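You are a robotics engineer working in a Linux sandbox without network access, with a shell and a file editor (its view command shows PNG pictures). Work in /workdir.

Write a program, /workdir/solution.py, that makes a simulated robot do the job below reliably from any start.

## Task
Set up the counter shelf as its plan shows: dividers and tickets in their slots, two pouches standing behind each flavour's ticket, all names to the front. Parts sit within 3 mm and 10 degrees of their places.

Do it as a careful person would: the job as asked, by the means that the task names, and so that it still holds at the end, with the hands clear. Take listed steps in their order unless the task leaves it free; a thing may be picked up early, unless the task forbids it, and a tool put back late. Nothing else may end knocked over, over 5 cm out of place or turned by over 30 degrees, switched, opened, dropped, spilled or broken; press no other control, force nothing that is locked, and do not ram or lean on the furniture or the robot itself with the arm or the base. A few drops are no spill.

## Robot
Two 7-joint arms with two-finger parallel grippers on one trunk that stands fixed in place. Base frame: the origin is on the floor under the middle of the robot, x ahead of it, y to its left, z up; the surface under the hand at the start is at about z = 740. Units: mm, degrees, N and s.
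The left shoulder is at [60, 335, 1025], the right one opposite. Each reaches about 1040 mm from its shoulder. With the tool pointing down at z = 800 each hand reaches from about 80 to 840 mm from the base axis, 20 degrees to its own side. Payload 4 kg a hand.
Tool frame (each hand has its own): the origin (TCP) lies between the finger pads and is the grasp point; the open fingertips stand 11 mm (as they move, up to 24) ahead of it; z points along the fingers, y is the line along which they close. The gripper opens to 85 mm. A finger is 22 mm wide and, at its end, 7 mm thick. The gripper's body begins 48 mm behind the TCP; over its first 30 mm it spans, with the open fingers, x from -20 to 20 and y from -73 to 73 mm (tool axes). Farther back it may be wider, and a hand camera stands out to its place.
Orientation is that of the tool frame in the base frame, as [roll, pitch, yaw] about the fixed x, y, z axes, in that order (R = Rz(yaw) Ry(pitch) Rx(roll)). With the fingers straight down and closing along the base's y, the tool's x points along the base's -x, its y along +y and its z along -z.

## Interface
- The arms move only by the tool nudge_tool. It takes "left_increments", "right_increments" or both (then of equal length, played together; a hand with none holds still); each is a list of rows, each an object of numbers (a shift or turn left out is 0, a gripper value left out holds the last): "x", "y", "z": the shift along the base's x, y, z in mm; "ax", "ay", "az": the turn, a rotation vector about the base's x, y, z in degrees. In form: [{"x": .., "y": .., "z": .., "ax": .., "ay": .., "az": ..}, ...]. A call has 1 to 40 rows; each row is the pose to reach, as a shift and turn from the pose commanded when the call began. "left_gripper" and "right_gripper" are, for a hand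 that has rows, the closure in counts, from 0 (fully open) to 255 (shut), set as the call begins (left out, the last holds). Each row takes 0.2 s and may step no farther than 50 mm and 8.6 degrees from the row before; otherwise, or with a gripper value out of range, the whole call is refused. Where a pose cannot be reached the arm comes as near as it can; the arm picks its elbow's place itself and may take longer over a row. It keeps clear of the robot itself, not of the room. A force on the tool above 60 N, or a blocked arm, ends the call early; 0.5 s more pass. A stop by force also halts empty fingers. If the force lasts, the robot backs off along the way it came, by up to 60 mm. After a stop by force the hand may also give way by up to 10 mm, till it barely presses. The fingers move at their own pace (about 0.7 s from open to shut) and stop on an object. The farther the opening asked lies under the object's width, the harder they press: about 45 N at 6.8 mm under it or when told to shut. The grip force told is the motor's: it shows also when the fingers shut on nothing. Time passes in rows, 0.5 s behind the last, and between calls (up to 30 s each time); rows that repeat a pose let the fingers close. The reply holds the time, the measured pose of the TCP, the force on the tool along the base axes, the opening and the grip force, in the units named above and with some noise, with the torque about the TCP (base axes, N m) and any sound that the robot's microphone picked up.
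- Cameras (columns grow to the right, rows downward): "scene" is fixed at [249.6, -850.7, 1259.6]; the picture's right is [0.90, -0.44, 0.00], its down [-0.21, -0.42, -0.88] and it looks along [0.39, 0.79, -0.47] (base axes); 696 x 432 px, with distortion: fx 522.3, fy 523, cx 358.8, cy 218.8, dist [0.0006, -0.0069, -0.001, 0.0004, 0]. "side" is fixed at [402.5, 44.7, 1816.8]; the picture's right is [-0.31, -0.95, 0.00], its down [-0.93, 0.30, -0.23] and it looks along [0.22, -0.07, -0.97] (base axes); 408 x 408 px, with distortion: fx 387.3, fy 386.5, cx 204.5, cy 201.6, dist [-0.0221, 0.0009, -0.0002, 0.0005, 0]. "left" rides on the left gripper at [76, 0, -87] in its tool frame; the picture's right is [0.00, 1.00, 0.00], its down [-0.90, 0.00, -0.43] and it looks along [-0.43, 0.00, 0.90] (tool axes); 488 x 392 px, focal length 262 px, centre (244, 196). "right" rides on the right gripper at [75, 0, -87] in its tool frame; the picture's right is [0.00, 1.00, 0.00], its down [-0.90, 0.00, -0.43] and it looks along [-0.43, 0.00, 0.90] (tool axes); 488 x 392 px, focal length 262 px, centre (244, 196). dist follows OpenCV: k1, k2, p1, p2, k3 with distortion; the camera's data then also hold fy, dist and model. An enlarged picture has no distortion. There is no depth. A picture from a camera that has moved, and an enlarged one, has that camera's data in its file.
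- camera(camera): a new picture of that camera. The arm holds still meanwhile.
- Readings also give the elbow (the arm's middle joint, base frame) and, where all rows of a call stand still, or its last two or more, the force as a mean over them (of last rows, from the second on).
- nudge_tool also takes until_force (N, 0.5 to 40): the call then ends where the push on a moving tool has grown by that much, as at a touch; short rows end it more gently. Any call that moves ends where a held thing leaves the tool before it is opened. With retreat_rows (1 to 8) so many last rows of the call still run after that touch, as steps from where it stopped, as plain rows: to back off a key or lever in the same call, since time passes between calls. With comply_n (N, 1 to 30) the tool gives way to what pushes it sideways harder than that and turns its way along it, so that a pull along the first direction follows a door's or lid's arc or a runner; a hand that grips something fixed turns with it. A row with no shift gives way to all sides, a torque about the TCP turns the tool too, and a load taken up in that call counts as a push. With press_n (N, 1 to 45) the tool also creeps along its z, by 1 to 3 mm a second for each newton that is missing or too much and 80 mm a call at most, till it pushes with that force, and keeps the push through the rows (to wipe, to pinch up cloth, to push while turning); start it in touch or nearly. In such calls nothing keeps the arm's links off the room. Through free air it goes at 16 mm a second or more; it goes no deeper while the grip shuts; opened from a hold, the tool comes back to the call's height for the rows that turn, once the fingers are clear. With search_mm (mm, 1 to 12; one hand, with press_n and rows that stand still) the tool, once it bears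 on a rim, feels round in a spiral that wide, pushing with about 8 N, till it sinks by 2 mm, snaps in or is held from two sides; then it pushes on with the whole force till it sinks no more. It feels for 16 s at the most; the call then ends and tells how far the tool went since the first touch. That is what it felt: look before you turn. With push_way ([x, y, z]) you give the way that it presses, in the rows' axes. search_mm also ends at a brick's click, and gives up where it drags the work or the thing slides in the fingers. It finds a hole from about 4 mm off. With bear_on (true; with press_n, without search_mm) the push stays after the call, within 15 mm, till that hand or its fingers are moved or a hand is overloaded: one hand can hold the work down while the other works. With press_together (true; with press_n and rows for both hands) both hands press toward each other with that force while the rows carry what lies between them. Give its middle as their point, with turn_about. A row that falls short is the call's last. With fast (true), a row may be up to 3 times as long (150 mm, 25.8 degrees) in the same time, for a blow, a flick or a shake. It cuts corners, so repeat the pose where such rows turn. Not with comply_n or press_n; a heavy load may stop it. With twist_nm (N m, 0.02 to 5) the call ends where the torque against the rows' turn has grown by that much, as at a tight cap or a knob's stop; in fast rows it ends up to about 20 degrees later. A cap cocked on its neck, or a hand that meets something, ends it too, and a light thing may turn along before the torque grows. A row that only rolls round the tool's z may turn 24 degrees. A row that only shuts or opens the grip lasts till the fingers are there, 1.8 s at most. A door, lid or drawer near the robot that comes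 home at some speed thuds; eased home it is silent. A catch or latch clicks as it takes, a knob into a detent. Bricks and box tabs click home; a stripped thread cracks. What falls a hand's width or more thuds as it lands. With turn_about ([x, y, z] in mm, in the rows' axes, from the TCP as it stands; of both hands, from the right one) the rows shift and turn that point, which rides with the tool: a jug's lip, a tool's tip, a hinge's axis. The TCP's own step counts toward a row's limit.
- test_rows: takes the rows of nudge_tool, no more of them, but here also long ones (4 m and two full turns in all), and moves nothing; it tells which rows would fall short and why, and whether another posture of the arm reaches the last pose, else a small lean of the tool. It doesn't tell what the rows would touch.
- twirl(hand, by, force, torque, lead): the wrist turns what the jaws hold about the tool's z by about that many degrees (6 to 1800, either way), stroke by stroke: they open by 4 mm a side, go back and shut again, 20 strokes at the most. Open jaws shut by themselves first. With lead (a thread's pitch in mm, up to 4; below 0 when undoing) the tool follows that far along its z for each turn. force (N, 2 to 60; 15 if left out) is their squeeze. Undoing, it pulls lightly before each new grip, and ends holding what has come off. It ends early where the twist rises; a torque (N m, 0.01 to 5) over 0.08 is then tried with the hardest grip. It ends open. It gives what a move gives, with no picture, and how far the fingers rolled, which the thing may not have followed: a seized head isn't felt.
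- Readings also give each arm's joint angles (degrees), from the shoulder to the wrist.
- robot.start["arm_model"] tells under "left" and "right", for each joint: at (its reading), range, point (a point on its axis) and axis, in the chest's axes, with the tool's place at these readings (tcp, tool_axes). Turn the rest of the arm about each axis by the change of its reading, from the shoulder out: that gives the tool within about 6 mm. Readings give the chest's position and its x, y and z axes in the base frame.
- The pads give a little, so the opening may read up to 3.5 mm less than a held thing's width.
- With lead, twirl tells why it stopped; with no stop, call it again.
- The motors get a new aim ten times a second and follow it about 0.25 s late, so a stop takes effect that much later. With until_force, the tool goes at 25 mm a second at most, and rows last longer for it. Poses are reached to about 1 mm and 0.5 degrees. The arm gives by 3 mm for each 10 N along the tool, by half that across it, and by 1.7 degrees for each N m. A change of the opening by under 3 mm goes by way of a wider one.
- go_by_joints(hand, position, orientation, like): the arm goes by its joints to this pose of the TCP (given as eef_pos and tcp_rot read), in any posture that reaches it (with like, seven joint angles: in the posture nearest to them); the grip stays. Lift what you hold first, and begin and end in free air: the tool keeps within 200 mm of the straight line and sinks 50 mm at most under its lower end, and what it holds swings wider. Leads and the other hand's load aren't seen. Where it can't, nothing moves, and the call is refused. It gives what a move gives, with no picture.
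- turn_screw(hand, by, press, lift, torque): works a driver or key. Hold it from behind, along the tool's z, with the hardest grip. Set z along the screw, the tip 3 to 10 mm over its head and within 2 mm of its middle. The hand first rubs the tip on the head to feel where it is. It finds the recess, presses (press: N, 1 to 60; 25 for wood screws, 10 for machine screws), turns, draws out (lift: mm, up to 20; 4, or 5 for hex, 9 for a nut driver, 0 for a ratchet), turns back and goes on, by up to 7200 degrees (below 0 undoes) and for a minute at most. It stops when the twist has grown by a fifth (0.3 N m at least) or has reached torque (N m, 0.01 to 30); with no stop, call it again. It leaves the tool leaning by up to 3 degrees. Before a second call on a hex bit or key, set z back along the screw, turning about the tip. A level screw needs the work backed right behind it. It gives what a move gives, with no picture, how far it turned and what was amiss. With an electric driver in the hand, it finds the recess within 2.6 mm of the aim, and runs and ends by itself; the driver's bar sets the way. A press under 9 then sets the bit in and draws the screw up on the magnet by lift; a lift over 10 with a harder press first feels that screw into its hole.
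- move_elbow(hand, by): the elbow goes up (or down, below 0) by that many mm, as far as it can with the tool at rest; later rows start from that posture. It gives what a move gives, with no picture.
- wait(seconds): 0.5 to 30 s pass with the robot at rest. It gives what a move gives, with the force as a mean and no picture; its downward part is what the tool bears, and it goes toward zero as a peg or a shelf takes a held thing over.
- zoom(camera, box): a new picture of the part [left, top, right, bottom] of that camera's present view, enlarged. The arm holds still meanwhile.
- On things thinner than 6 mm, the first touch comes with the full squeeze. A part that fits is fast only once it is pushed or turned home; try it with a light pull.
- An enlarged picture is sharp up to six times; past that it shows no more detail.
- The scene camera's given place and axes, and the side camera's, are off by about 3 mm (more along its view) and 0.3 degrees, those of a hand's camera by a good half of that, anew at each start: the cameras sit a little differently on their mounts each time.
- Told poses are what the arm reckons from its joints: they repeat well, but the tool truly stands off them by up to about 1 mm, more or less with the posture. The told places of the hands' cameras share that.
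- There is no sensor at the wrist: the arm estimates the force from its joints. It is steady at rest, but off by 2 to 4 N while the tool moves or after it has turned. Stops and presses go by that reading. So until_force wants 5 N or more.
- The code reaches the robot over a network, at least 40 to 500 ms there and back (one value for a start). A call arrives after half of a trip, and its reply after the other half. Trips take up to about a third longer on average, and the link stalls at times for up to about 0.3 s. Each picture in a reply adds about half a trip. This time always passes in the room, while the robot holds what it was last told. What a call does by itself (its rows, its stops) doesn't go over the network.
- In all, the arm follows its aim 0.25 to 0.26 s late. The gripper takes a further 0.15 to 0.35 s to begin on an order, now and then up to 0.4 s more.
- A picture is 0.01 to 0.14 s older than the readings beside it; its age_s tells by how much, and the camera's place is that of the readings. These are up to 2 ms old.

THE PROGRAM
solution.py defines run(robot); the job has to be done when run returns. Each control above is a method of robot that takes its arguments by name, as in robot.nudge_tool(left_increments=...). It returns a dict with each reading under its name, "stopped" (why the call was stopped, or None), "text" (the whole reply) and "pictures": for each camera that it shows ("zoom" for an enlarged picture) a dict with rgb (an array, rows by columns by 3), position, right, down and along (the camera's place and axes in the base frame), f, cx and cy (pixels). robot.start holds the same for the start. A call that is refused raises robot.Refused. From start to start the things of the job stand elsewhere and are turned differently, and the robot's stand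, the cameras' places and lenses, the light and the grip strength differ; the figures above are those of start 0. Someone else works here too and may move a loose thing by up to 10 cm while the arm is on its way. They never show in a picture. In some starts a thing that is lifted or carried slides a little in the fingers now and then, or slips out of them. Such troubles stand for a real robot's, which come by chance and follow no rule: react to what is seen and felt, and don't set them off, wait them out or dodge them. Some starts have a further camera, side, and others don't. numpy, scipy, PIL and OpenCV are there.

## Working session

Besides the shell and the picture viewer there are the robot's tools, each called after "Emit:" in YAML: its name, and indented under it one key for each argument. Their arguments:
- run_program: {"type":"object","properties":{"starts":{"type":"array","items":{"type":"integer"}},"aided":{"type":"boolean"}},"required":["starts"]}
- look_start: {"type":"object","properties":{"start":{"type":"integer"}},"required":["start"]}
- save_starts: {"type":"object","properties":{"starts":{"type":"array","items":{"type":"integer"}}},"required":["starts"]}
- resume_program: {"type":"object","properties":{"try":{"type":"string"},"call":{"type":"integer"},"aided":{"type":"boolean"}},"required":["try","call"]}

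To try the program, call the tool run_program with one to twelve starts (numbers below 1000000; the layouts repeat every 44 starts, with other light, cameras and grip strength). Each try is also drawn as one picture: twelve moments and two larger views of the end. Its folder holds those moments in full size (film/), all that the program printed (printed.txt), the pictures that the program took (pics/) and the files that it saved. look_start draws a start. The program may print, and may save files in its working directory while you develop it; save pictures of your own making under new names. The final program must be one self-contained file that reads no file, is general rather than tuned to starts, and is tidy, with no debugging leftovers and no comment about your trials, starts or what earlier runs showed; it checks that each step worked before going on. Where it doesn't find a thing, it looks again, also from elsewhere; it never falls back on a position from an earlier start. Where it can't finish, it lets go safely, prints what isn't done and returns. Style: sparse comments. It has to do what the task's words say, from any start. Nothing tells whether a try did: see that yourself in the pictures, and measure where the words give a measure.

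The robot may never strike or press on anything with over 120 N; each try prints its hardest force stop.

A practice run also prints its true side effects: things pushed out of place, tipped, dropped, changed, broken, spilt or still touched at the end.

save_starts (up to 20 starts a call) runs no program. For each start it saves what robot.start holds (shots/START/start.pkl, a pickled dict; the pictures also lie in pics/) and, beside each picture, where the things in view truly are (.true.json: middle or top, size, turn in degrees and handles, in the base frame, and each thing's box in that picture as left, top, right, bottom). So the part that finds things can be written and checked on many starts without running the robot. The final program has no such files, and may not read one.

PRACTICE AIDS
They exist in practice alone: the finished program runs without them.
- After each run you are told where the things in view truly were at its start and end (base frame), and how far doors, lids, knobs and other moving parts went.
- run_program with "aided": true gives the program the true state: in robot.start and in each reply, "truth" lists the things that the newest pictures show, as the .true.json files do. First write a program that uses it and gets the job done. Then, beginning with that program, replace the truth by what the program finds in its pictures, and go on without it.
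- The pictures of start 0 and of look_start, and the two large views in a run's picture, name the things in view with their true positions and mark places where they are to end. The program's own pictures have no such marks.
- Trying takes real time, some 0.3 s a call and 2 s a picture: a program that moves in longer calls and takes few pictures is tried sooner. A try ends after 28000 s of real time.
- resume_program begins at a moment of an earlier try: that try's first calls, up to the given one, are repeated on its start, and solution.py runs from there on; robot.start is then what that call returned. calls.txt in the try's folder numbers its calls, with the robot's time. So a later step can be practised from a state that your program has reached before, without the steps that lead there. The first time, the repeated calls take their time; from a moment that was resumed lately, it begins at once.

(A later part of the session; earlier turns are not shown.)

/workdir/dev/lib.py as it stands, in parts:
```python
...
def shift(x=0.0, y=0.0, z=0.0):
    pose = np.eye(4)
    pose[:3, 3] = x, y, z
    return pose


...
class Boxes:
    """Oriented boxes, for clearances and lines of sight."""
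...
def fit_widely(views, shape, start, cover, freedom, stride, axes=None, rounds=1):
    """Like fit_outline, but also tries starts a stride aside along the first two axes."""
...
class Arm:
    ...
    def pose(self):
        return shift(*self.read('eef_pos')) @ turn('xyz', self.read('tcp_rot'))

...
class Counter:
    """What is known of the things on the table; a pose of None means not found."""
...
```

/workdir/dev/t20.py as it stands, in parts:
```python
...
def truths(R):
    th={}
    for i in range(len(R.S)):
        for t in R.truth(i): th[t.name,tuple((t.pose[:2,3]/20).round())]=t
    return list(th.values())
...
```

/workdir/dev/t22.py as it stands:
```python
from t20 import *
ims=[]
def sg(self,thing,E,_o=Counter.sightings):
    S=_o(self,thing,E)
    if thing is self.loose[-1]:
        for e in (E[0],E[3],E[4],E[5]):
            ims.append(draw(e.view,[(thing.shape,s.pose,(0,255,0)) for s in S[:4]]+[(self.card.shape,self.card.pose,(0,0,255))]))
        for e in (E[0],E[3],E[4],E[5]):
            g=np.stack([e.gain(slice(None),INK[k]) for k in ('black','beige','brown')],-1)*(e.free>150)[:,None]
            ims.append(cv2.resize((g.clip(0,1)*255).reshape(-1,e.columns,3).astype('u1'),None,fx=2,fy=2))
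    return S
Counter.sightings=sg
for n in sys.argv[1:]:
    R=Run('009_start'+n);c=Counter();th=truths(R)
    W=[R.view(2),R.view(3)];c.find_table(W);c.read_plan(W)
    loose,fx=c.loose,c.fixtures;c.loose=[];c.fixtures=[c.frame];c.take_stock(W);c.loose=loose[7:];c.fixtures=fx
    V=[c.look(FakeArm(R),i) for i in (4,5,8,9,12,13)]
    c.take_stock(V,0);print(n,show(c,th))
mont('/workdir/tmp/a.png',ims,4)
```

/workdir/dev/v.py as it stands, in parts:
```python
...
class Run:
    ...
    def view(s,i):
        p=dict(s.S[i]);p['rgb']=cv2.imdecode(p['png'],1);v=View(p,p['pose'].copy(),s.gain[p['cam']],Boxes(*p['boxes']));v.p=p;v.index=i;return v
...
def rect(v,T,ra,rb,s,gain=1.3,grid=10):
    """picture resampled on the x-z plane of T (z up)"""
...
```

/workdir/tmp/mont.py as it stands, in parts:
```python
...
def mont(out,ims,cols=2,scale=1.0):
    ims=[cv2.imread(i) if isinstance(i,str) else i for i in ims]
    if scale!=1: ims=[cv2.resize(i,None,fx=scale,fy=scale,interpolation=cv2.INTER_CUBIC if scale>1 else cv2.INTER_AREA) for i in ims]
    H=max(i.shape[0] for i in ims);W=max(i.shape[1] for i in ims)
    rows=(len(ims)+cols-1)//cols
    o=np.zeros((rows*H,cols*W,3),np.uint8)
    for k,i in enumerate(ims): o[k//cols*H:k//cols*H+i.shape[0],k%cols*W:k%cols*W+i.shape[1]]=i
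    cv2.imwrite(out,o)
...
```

View /workdir/tmp/a.png

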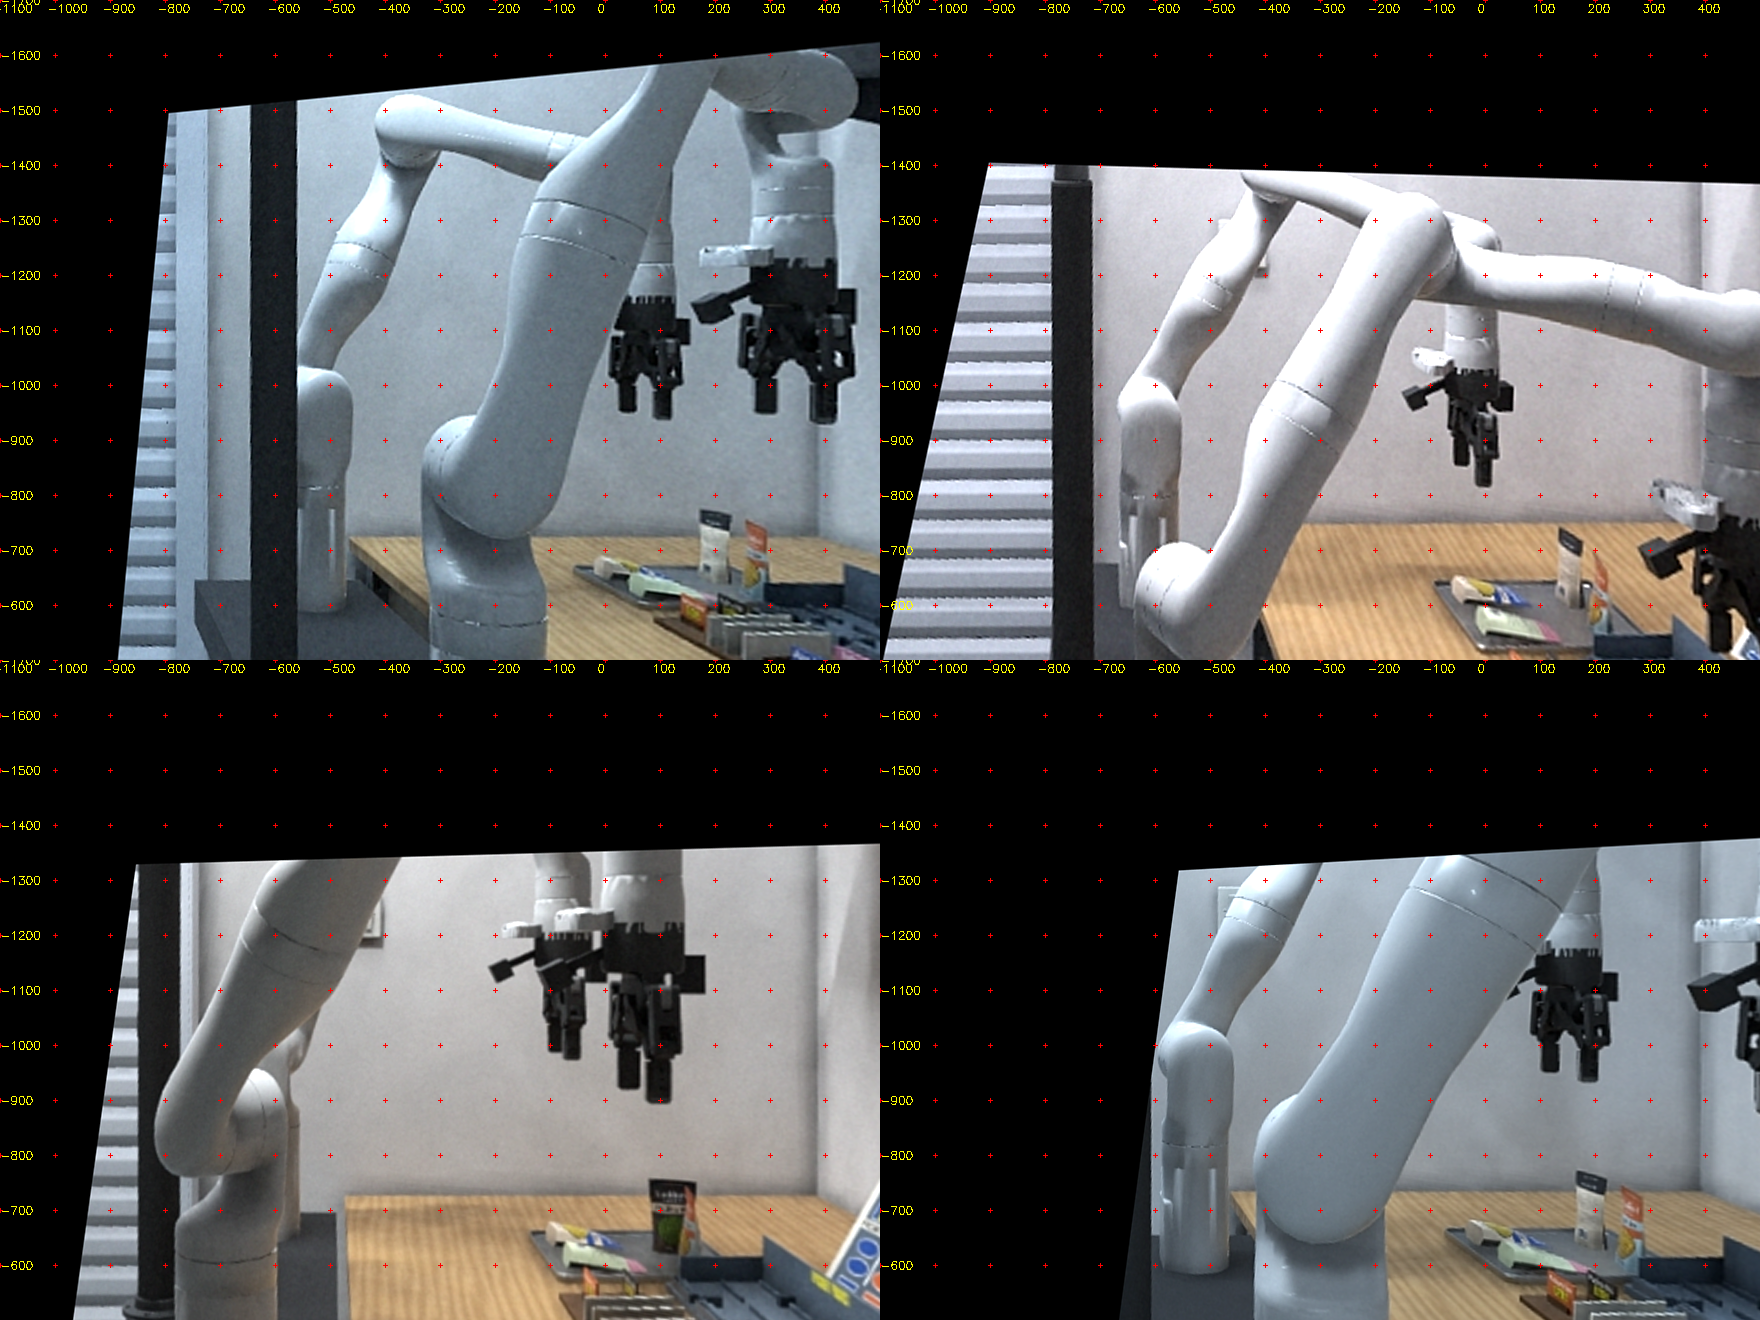

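```bash
cd /workdir/dev && sed -i 's/if thing is self.loose\[-1\]:/if thing in self.loose[-1:]:/' t22.py && python3 t22.py 8 12
```

```text
8  2.6 -1.0 -1.0 -1.0  1.5  3.9  4.0  1.8   --  2.8  3.8   --
12  5.5 -1.0 -1.0 -1.0  7.8  7.6  6.6 11.7   --  3.0  4.6   --
```

View /workdir/tmp/a.png

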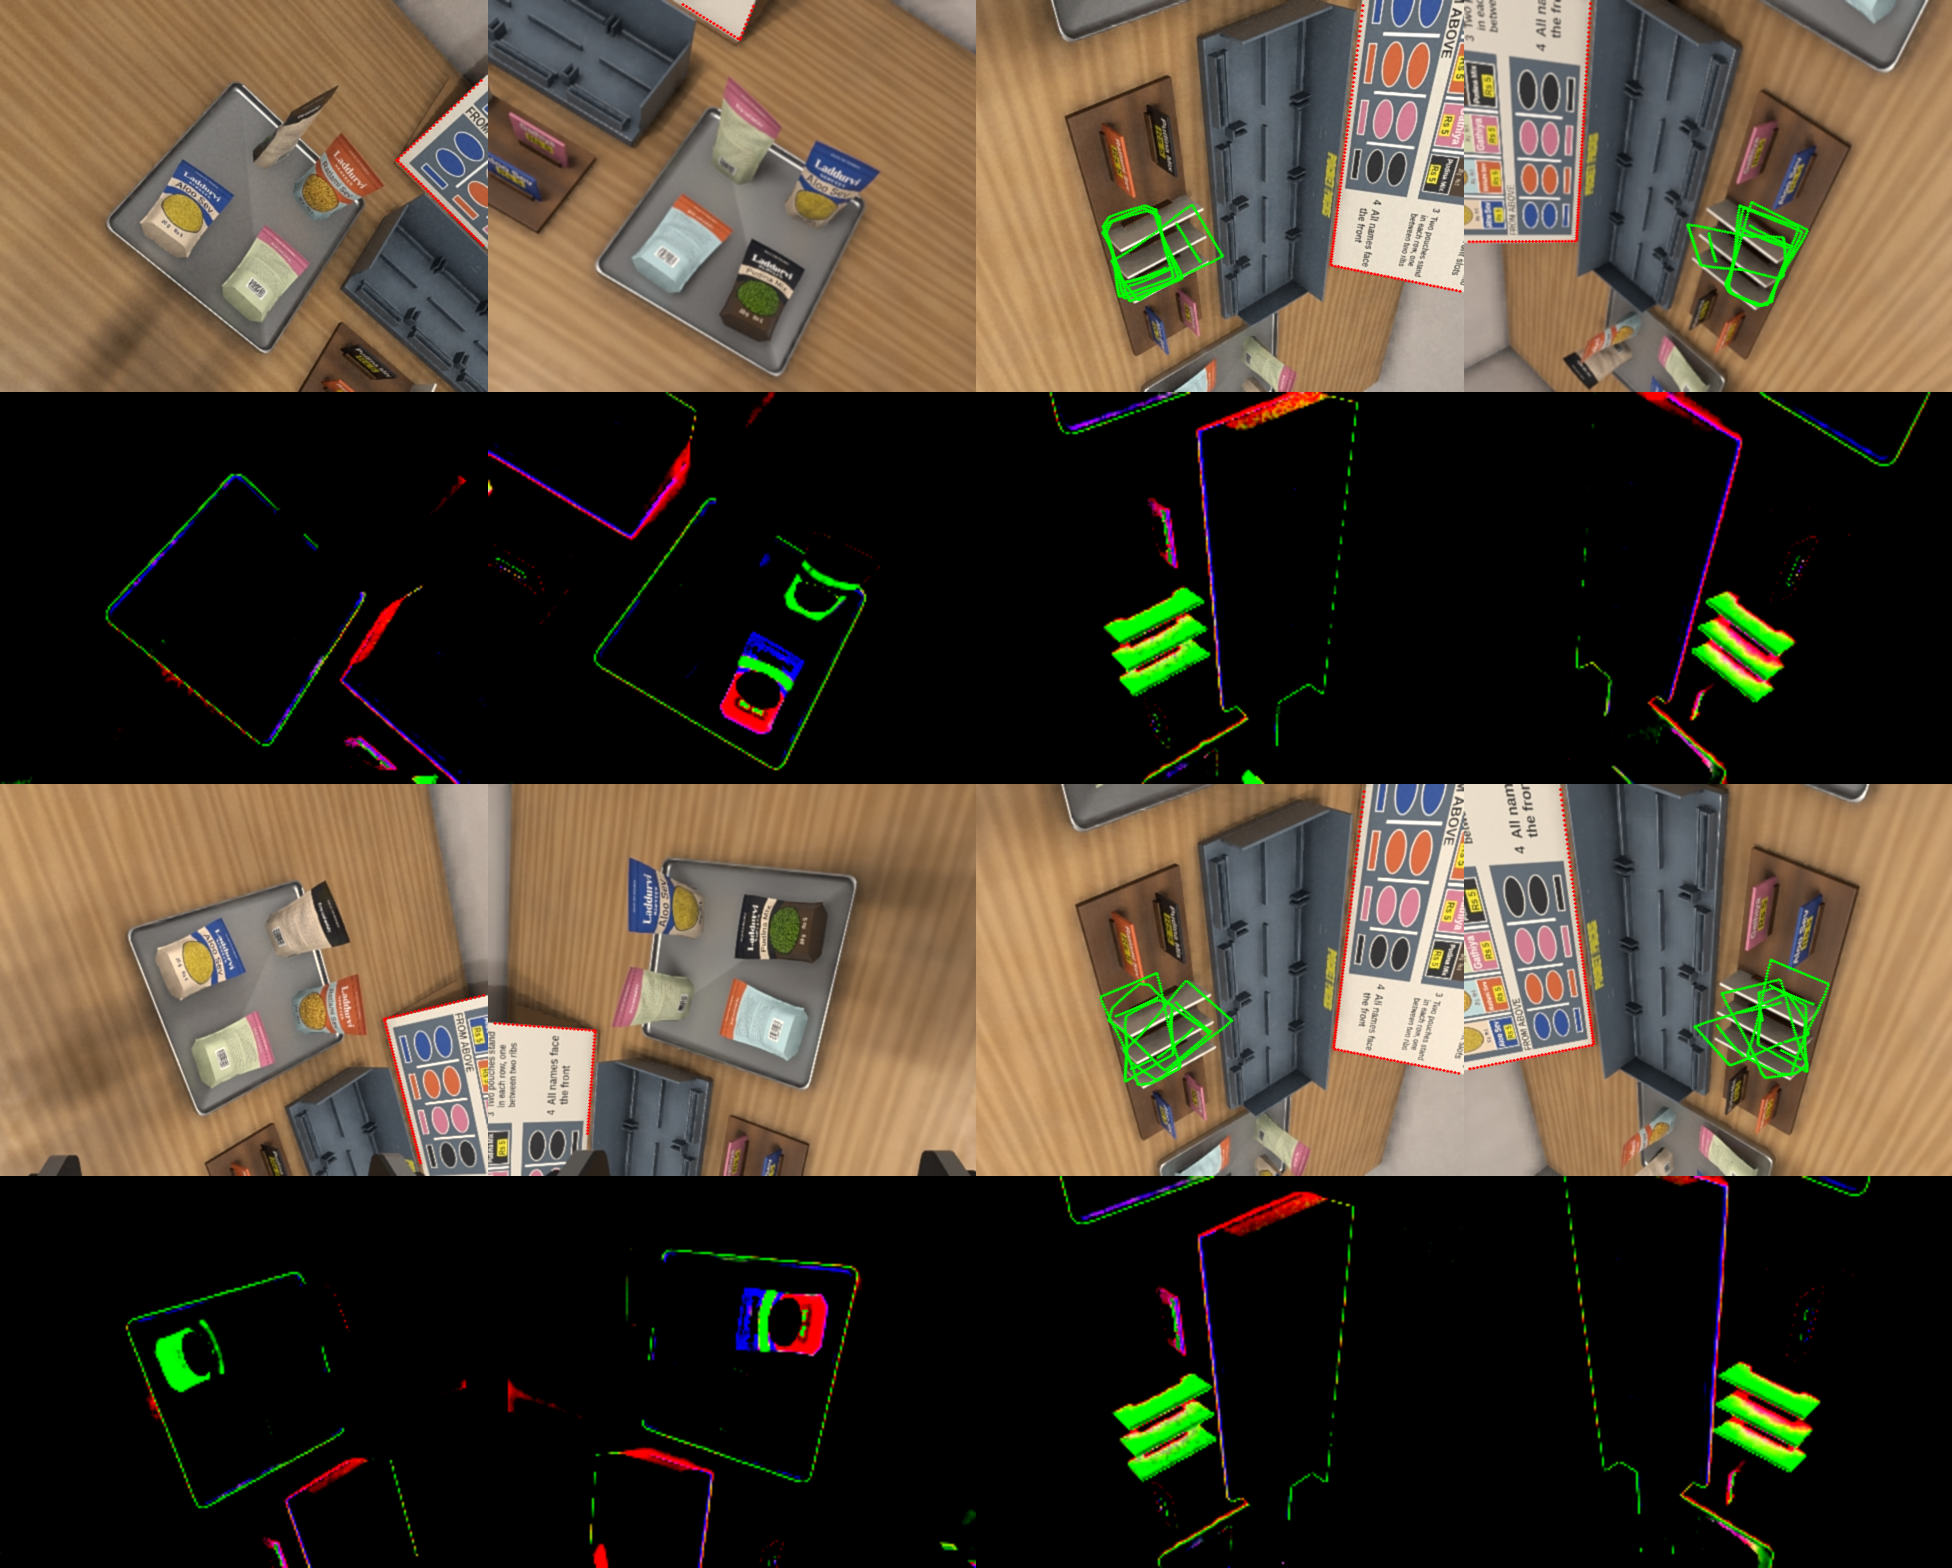

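```bash
cd /workdir/dev && cat > t23.py <<'EOF'
from t20 import *
ims=[]
for n in ('7','11','25'):
    R=Run('009_start'+n);c=Counter();th=truths(R);c.frame.pose=th[0].pose
    V=[R.view(i) for i in (16,17)]
    for v in V:
      for t in th:
        if 'ticket' in t.name:
            f=fit_widely([v],t.shape,t.pose,Boxes(),(5,5,.01,.01,.01,.01),5)
            ims.append(rect(v,f.pose@shift(y=-1.5),(-35,35),(-3,40),6,1.1))
mont('/workdir/tmp/a.png',ims,4)
EOF
python3 t23.py
```

```text
(no output)
```

View /workdir/tmp/a.png

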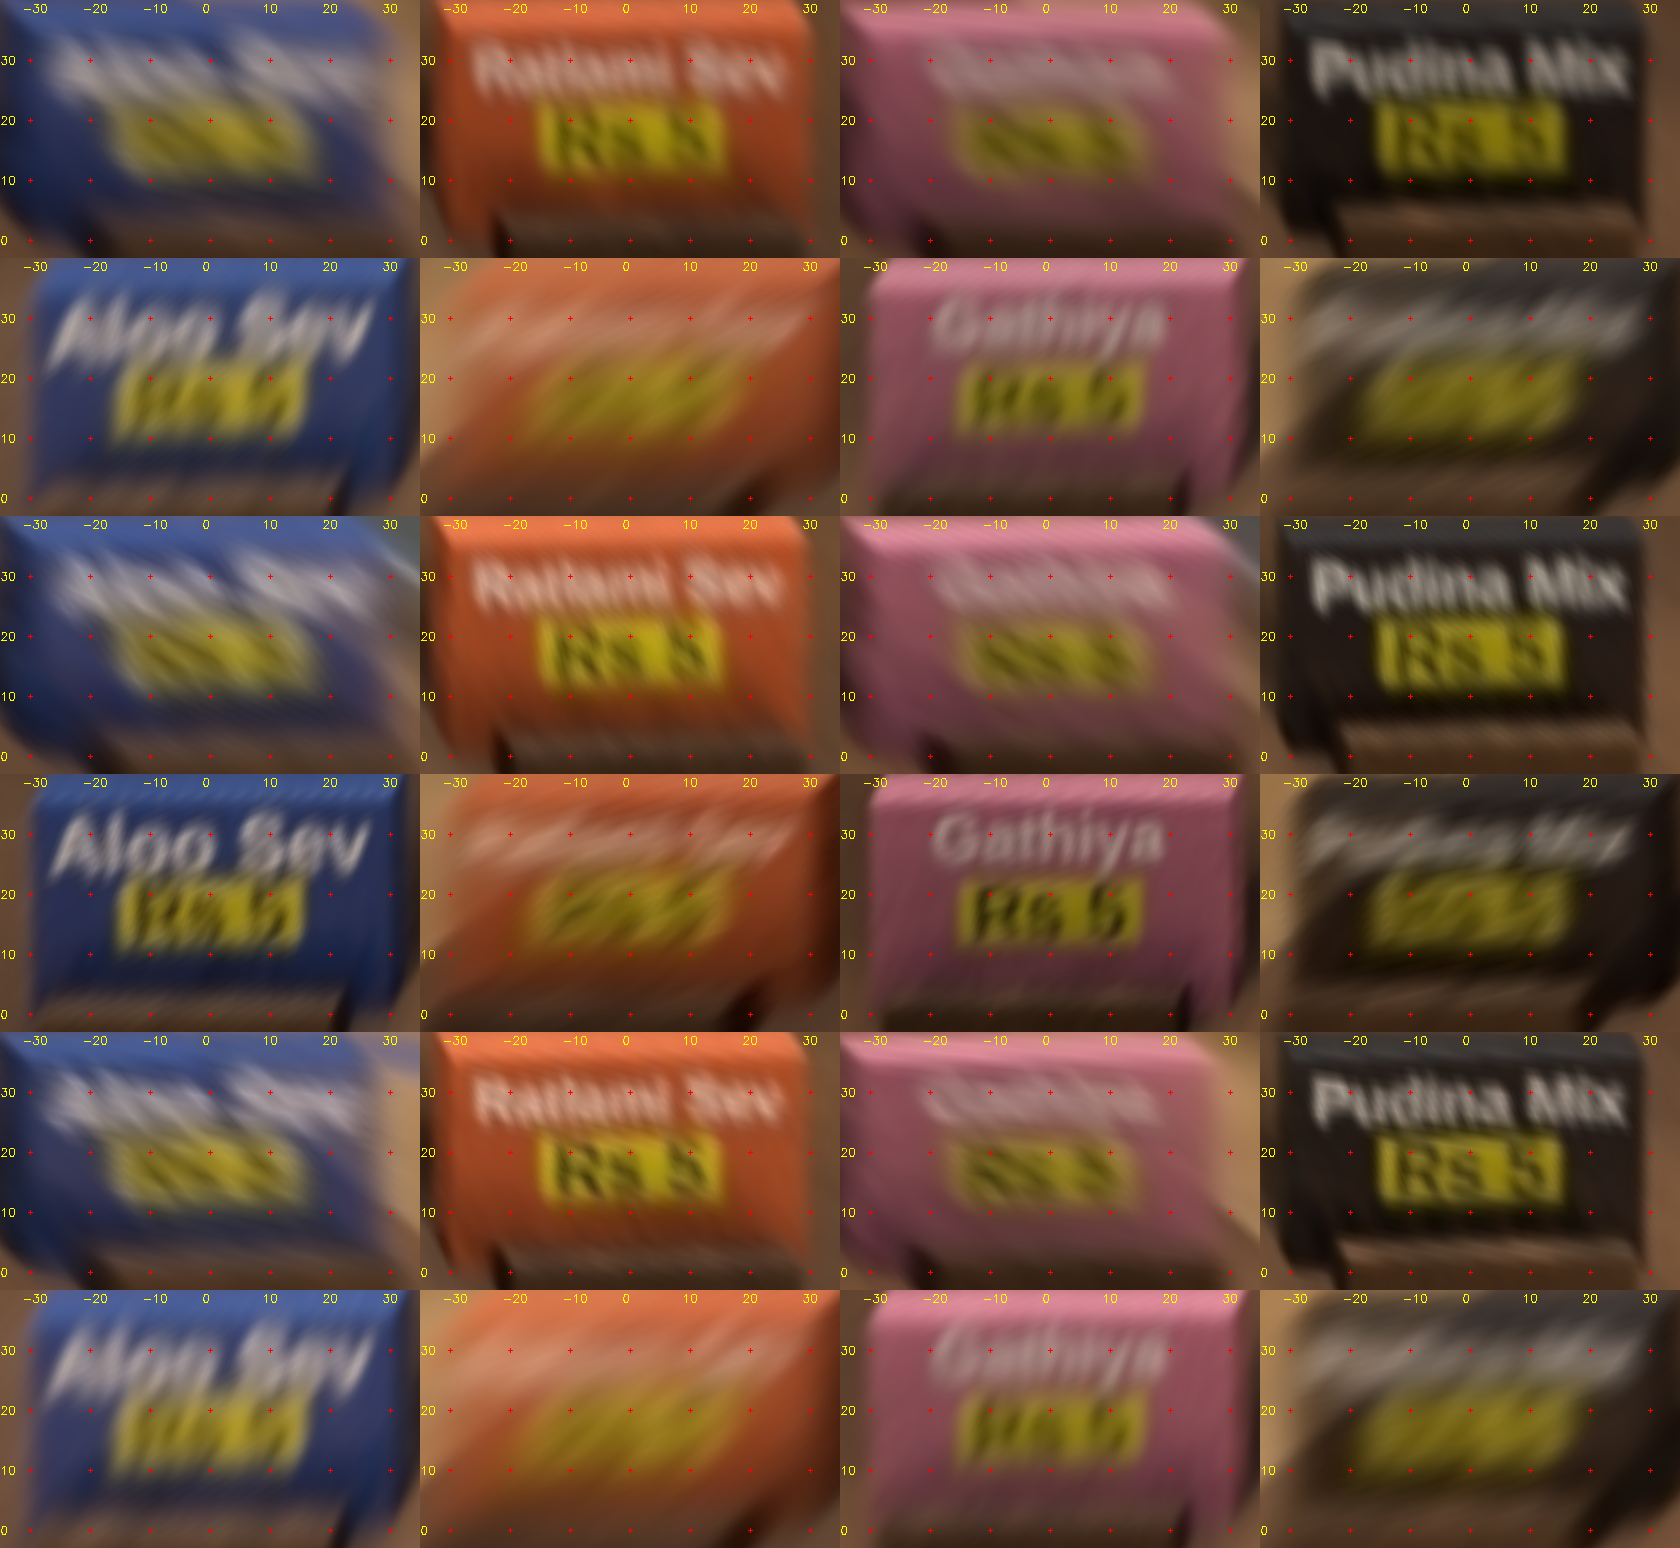

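```bash
cd /workdir/dev && grep -h "gripper'" ../runs/00[5678]*/log.txt | sed -E "s/.*gripper': ([0-9]+).* w ([0-9.]+) ([0-9.-]+).*/\1 \2 \3/" | sort -n | uniq -c | awk '{print $2, 85.2-0.336*$2, $3,$4}' | awk '!s[$1" "int($3)]++' | column -c 200; grep -h "until_force" ../runs/007*/log.txt | cut -c1-220 | head -24; grep -h -B3 -A4 "left the tool" ../runs/008_start3/log.txt | cut -c1-260 | head -30
```

```text
    46.1 l n {'until_force': 12} [543.4, -56.2, 791.5] q [ 41  51  -2  76  12  46 -50] F [-0.2, -0.2, -0.6] w 20.5 0.1
    49.3 l n {'until_force': 15} [543.0, -55.9, 816.7] q [ 41  49  -2  75  12  49 -50] F [-0.2, 0.2, 0.2] w 2.7 29.4
    55.9 l n {'until_force': 10} [704.2, 70.0, 817.7] q [ 22  58  -4  55   9  58 -28] F [2.2, -1.8, 0.5] w 2.7 28.6
    58.5 l n {'until_force': 10} [704.8, 69.8, 798.3] q [ 22  60  -4  56   9  56 -28] F [0.1, 0.8, 2.3] w 2.7 27.8
    76.4 r n {'until_force': 12} [543.4, 15.5, 791.6] q [ 44  48  10  83  -1  41 -38] F [0.4, 0.1, -0.3] w 20.1 0.1
    79.6 r n {'until_force': 15} [543.6, 15.8, 816.9] q [ 44  46  10  82  -1  44 -37] F [-1.2, 0.1, -0.1] w 2.7 29.3
    85.7 r n {'until_force': 10} [704.4, -19.9, 818.0] q [ 30  62   8  47  -3  62 -26] F [-0.1, 0.8, 1.4] w 2.7 29.1
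    88.4 r n {'until_force': 10} [704.6, -19.3, 797.6] q [ 30  63   8  49  -3  60 -26] F [0.6, 2.9, 1.3] w 2.7 28.9
    105.3 r n {'until_force': 12} [544.6, -21.5, 790.7] q [ 34  48  -1  82   5  45 -37] F [1.2, 0.8, 1.9] w 20.1 0.1
    108.8 r n {'until_force': 15} [545.4, -20.7, 817.0] q [ 34  46  -1  81   4  49 -37] F [0.1, 0.4, -3.2] w 2.7 28.8
    115.1 r n {'until_force': 10} [705.5, -109.8, 817.2] q [ 19  60  -1  51   3  64 -21] F [-0.6, -0.1, 2.8] w 2.7 28.6
    117.8 r n {'until_force': 10} [705.2, -109.5, 798.3] q [ 19  61  -1  52   2  62 -20] F [-0.4, 1.0, 2.5] w 3.0 29.0
    137.4 l n {'until_force': 12} [522.0, -136.0, 790.8] q [ 35  64 -28  52  27  69  32] F [-0.5, 1.1, -0.8] w 20.1 0.0
    140.8 l n {'until_force': 15} [522.3, -135.8, 816.5] q [ 35  62 -28  51  26  72  32] F [-1.1, -0.3, 0.2] w 2.7 28.7
    147.3 l n {'until_force': 10} [642.1, 115.3, 817.2] q [  7  58 -30  62  27  66  54] F [0.9, 0.3, -0.2] w 2.7 28.9
    150.1 l n {'until_force': 10} [642.4, 115.4, 796.9] q [  8  60 -29  63  28  64  54] F [0.1, 0.0, 1.7] w 2.7 28.8
    172.2 l n {'until_force': 12} [522.0, 93.9, 791.0] q [  8  50 -33  89  32  50  38] F [0.5, -0.9, -0.7] w 20.1 0.0
    175.4 l n {'until_force': 15} [521.9, 94.0, 816.0] q [  7  48 -34  88  31  54  39] F [-0.4, -0.3, 0.2] w 2.7 28.9
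    180.9 l n {'until_force': 10} [641.7, 25.0, 816.9] q [ 17  63 -32  50  29  73  48] F [-0.8, 1.2, 1.2] w 2.7 28.6
    183.6 l n {'until_force': 10} [642.1, 25.0, 796.8] q [ 17  64 -31  51  30  70  48] F [0.9, -1.1, -0.5] w 2.7 29.5
    205.8 r n {'until_force': 12} [570.1, -136.2, 790.4] q [ 12  49 -15  84  15  50  58] F [-0.7, 0.2, -1.0] w 20.1 0.0
    209.1 r n {'until_force': 15} [570.0, -135.8, 816.5] q [ 12  47 -16  82  14  53  58] F [0.8, 0.9, -0.3] w 2.7 28.2
    214.5 r n {'until_force': 10} [641.4, -64.8, 816.5] q [ 18  58 -15  57  14  67  58] F [3.3, 1.8, 0.0] w 2.7 28.3
    217.2 r n {'until_force': 10} [642.3, -65.0, 796.7] q [ 18  60 -15  58  15  64  58] F [-1.0, 0.0, 1.0] w 2.7 28.5
    170.7 r n {'right_gripper': 245} [634.5, 259.7, 856.5] q [ 44  64  10  42 -28  50  39] F [0.2, -0.7, 0.4] w 7.6 30.5
    172.7 r n {'until_force': 15} [634.1, 260.6, 881.8] q [ 44  63  11  40 -28  53  38] F [0.4, 0.5, -1.0] w 7.6 31.0
    175.8 r n  [638.1, 184.3, 1030.7] q [ 39  51  12  38 -28  69  42] F [0.7, -1.3, -0.3] w 3.1 0.0 heard: thud
PRINT right hand: stopped in row 10 (right hand): the held thing left the tool; the commanded pose is now the measured one
    177.5 r n {'right_gripper': 164} [635.3, 188.6, 1030.5] q [ 39  51  12  37 -28  69  42] F [-0.1, 0.5, -0.6] w 30.4 0.0
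    178.9 r n  [624.7, 160.4, 1083.6] q [ 37  46  11  37 -27  74  41] F [0.4, 0.5, -1.6] w 30.4 0.1
    184.8 r n  [381.9, -412.6, 1141.5] q [  7  -8  54 108 -36  79 -12] F [1.4, 0.3, -0.3] w 30.4 0.1
  TRUTH pudina mix pouch [641.0, 150.0, 755.0] -175.0 97 off [   3.  -119.   -41.2]
--
    200.0 r n {'right_gripper': 84} [543.8, -481.9, 767.5] q [  1  68  39  59 -25  88  30] F [-0.9, -0.3, -1.2] w 64.5 35.9
    202.0 r n {'until_force': 15} [544.3, -482.6, 792.9] q [  1  66  39  59 -24  90  29] F [0.2, -0.1, -2.6] w 64.5 35.7
    204.9 r n  [503.3, -373.0, 860.2] q [  6  56  31  67 -22  97  48] F [1.7, -0.5, -0.9] w 57.1 0.1
PRINT right hand: stopped in row 9 (right hand): the held thing left the tool; the commanded pose is now the measured one
    206.4 r n {'right_gripper': 34} [503.5, -374.6, 860.0] q [  6  56  31  67 -22  97  48] F [0.0, -0.7, -0.8] w 74.3 0.0
    207.8 r n  [534.3, -382.6, 911.5] q [  3  56  31  54 -22 108  45] F [0.3, -0.2, -0.1] w 74.3 0.1
    213.6 r n  [384.0, -417.0, 1141.7] q [  5  -6  53 107 -37  80 -10] F [1.7, -0.6, -0.1] w 74.3 0.0
  TRUTH pudina mix pouch [580.0, -453.0, 755.0] -99.0 97 off [41.8 30.   0. ]bash: column: command not found
```

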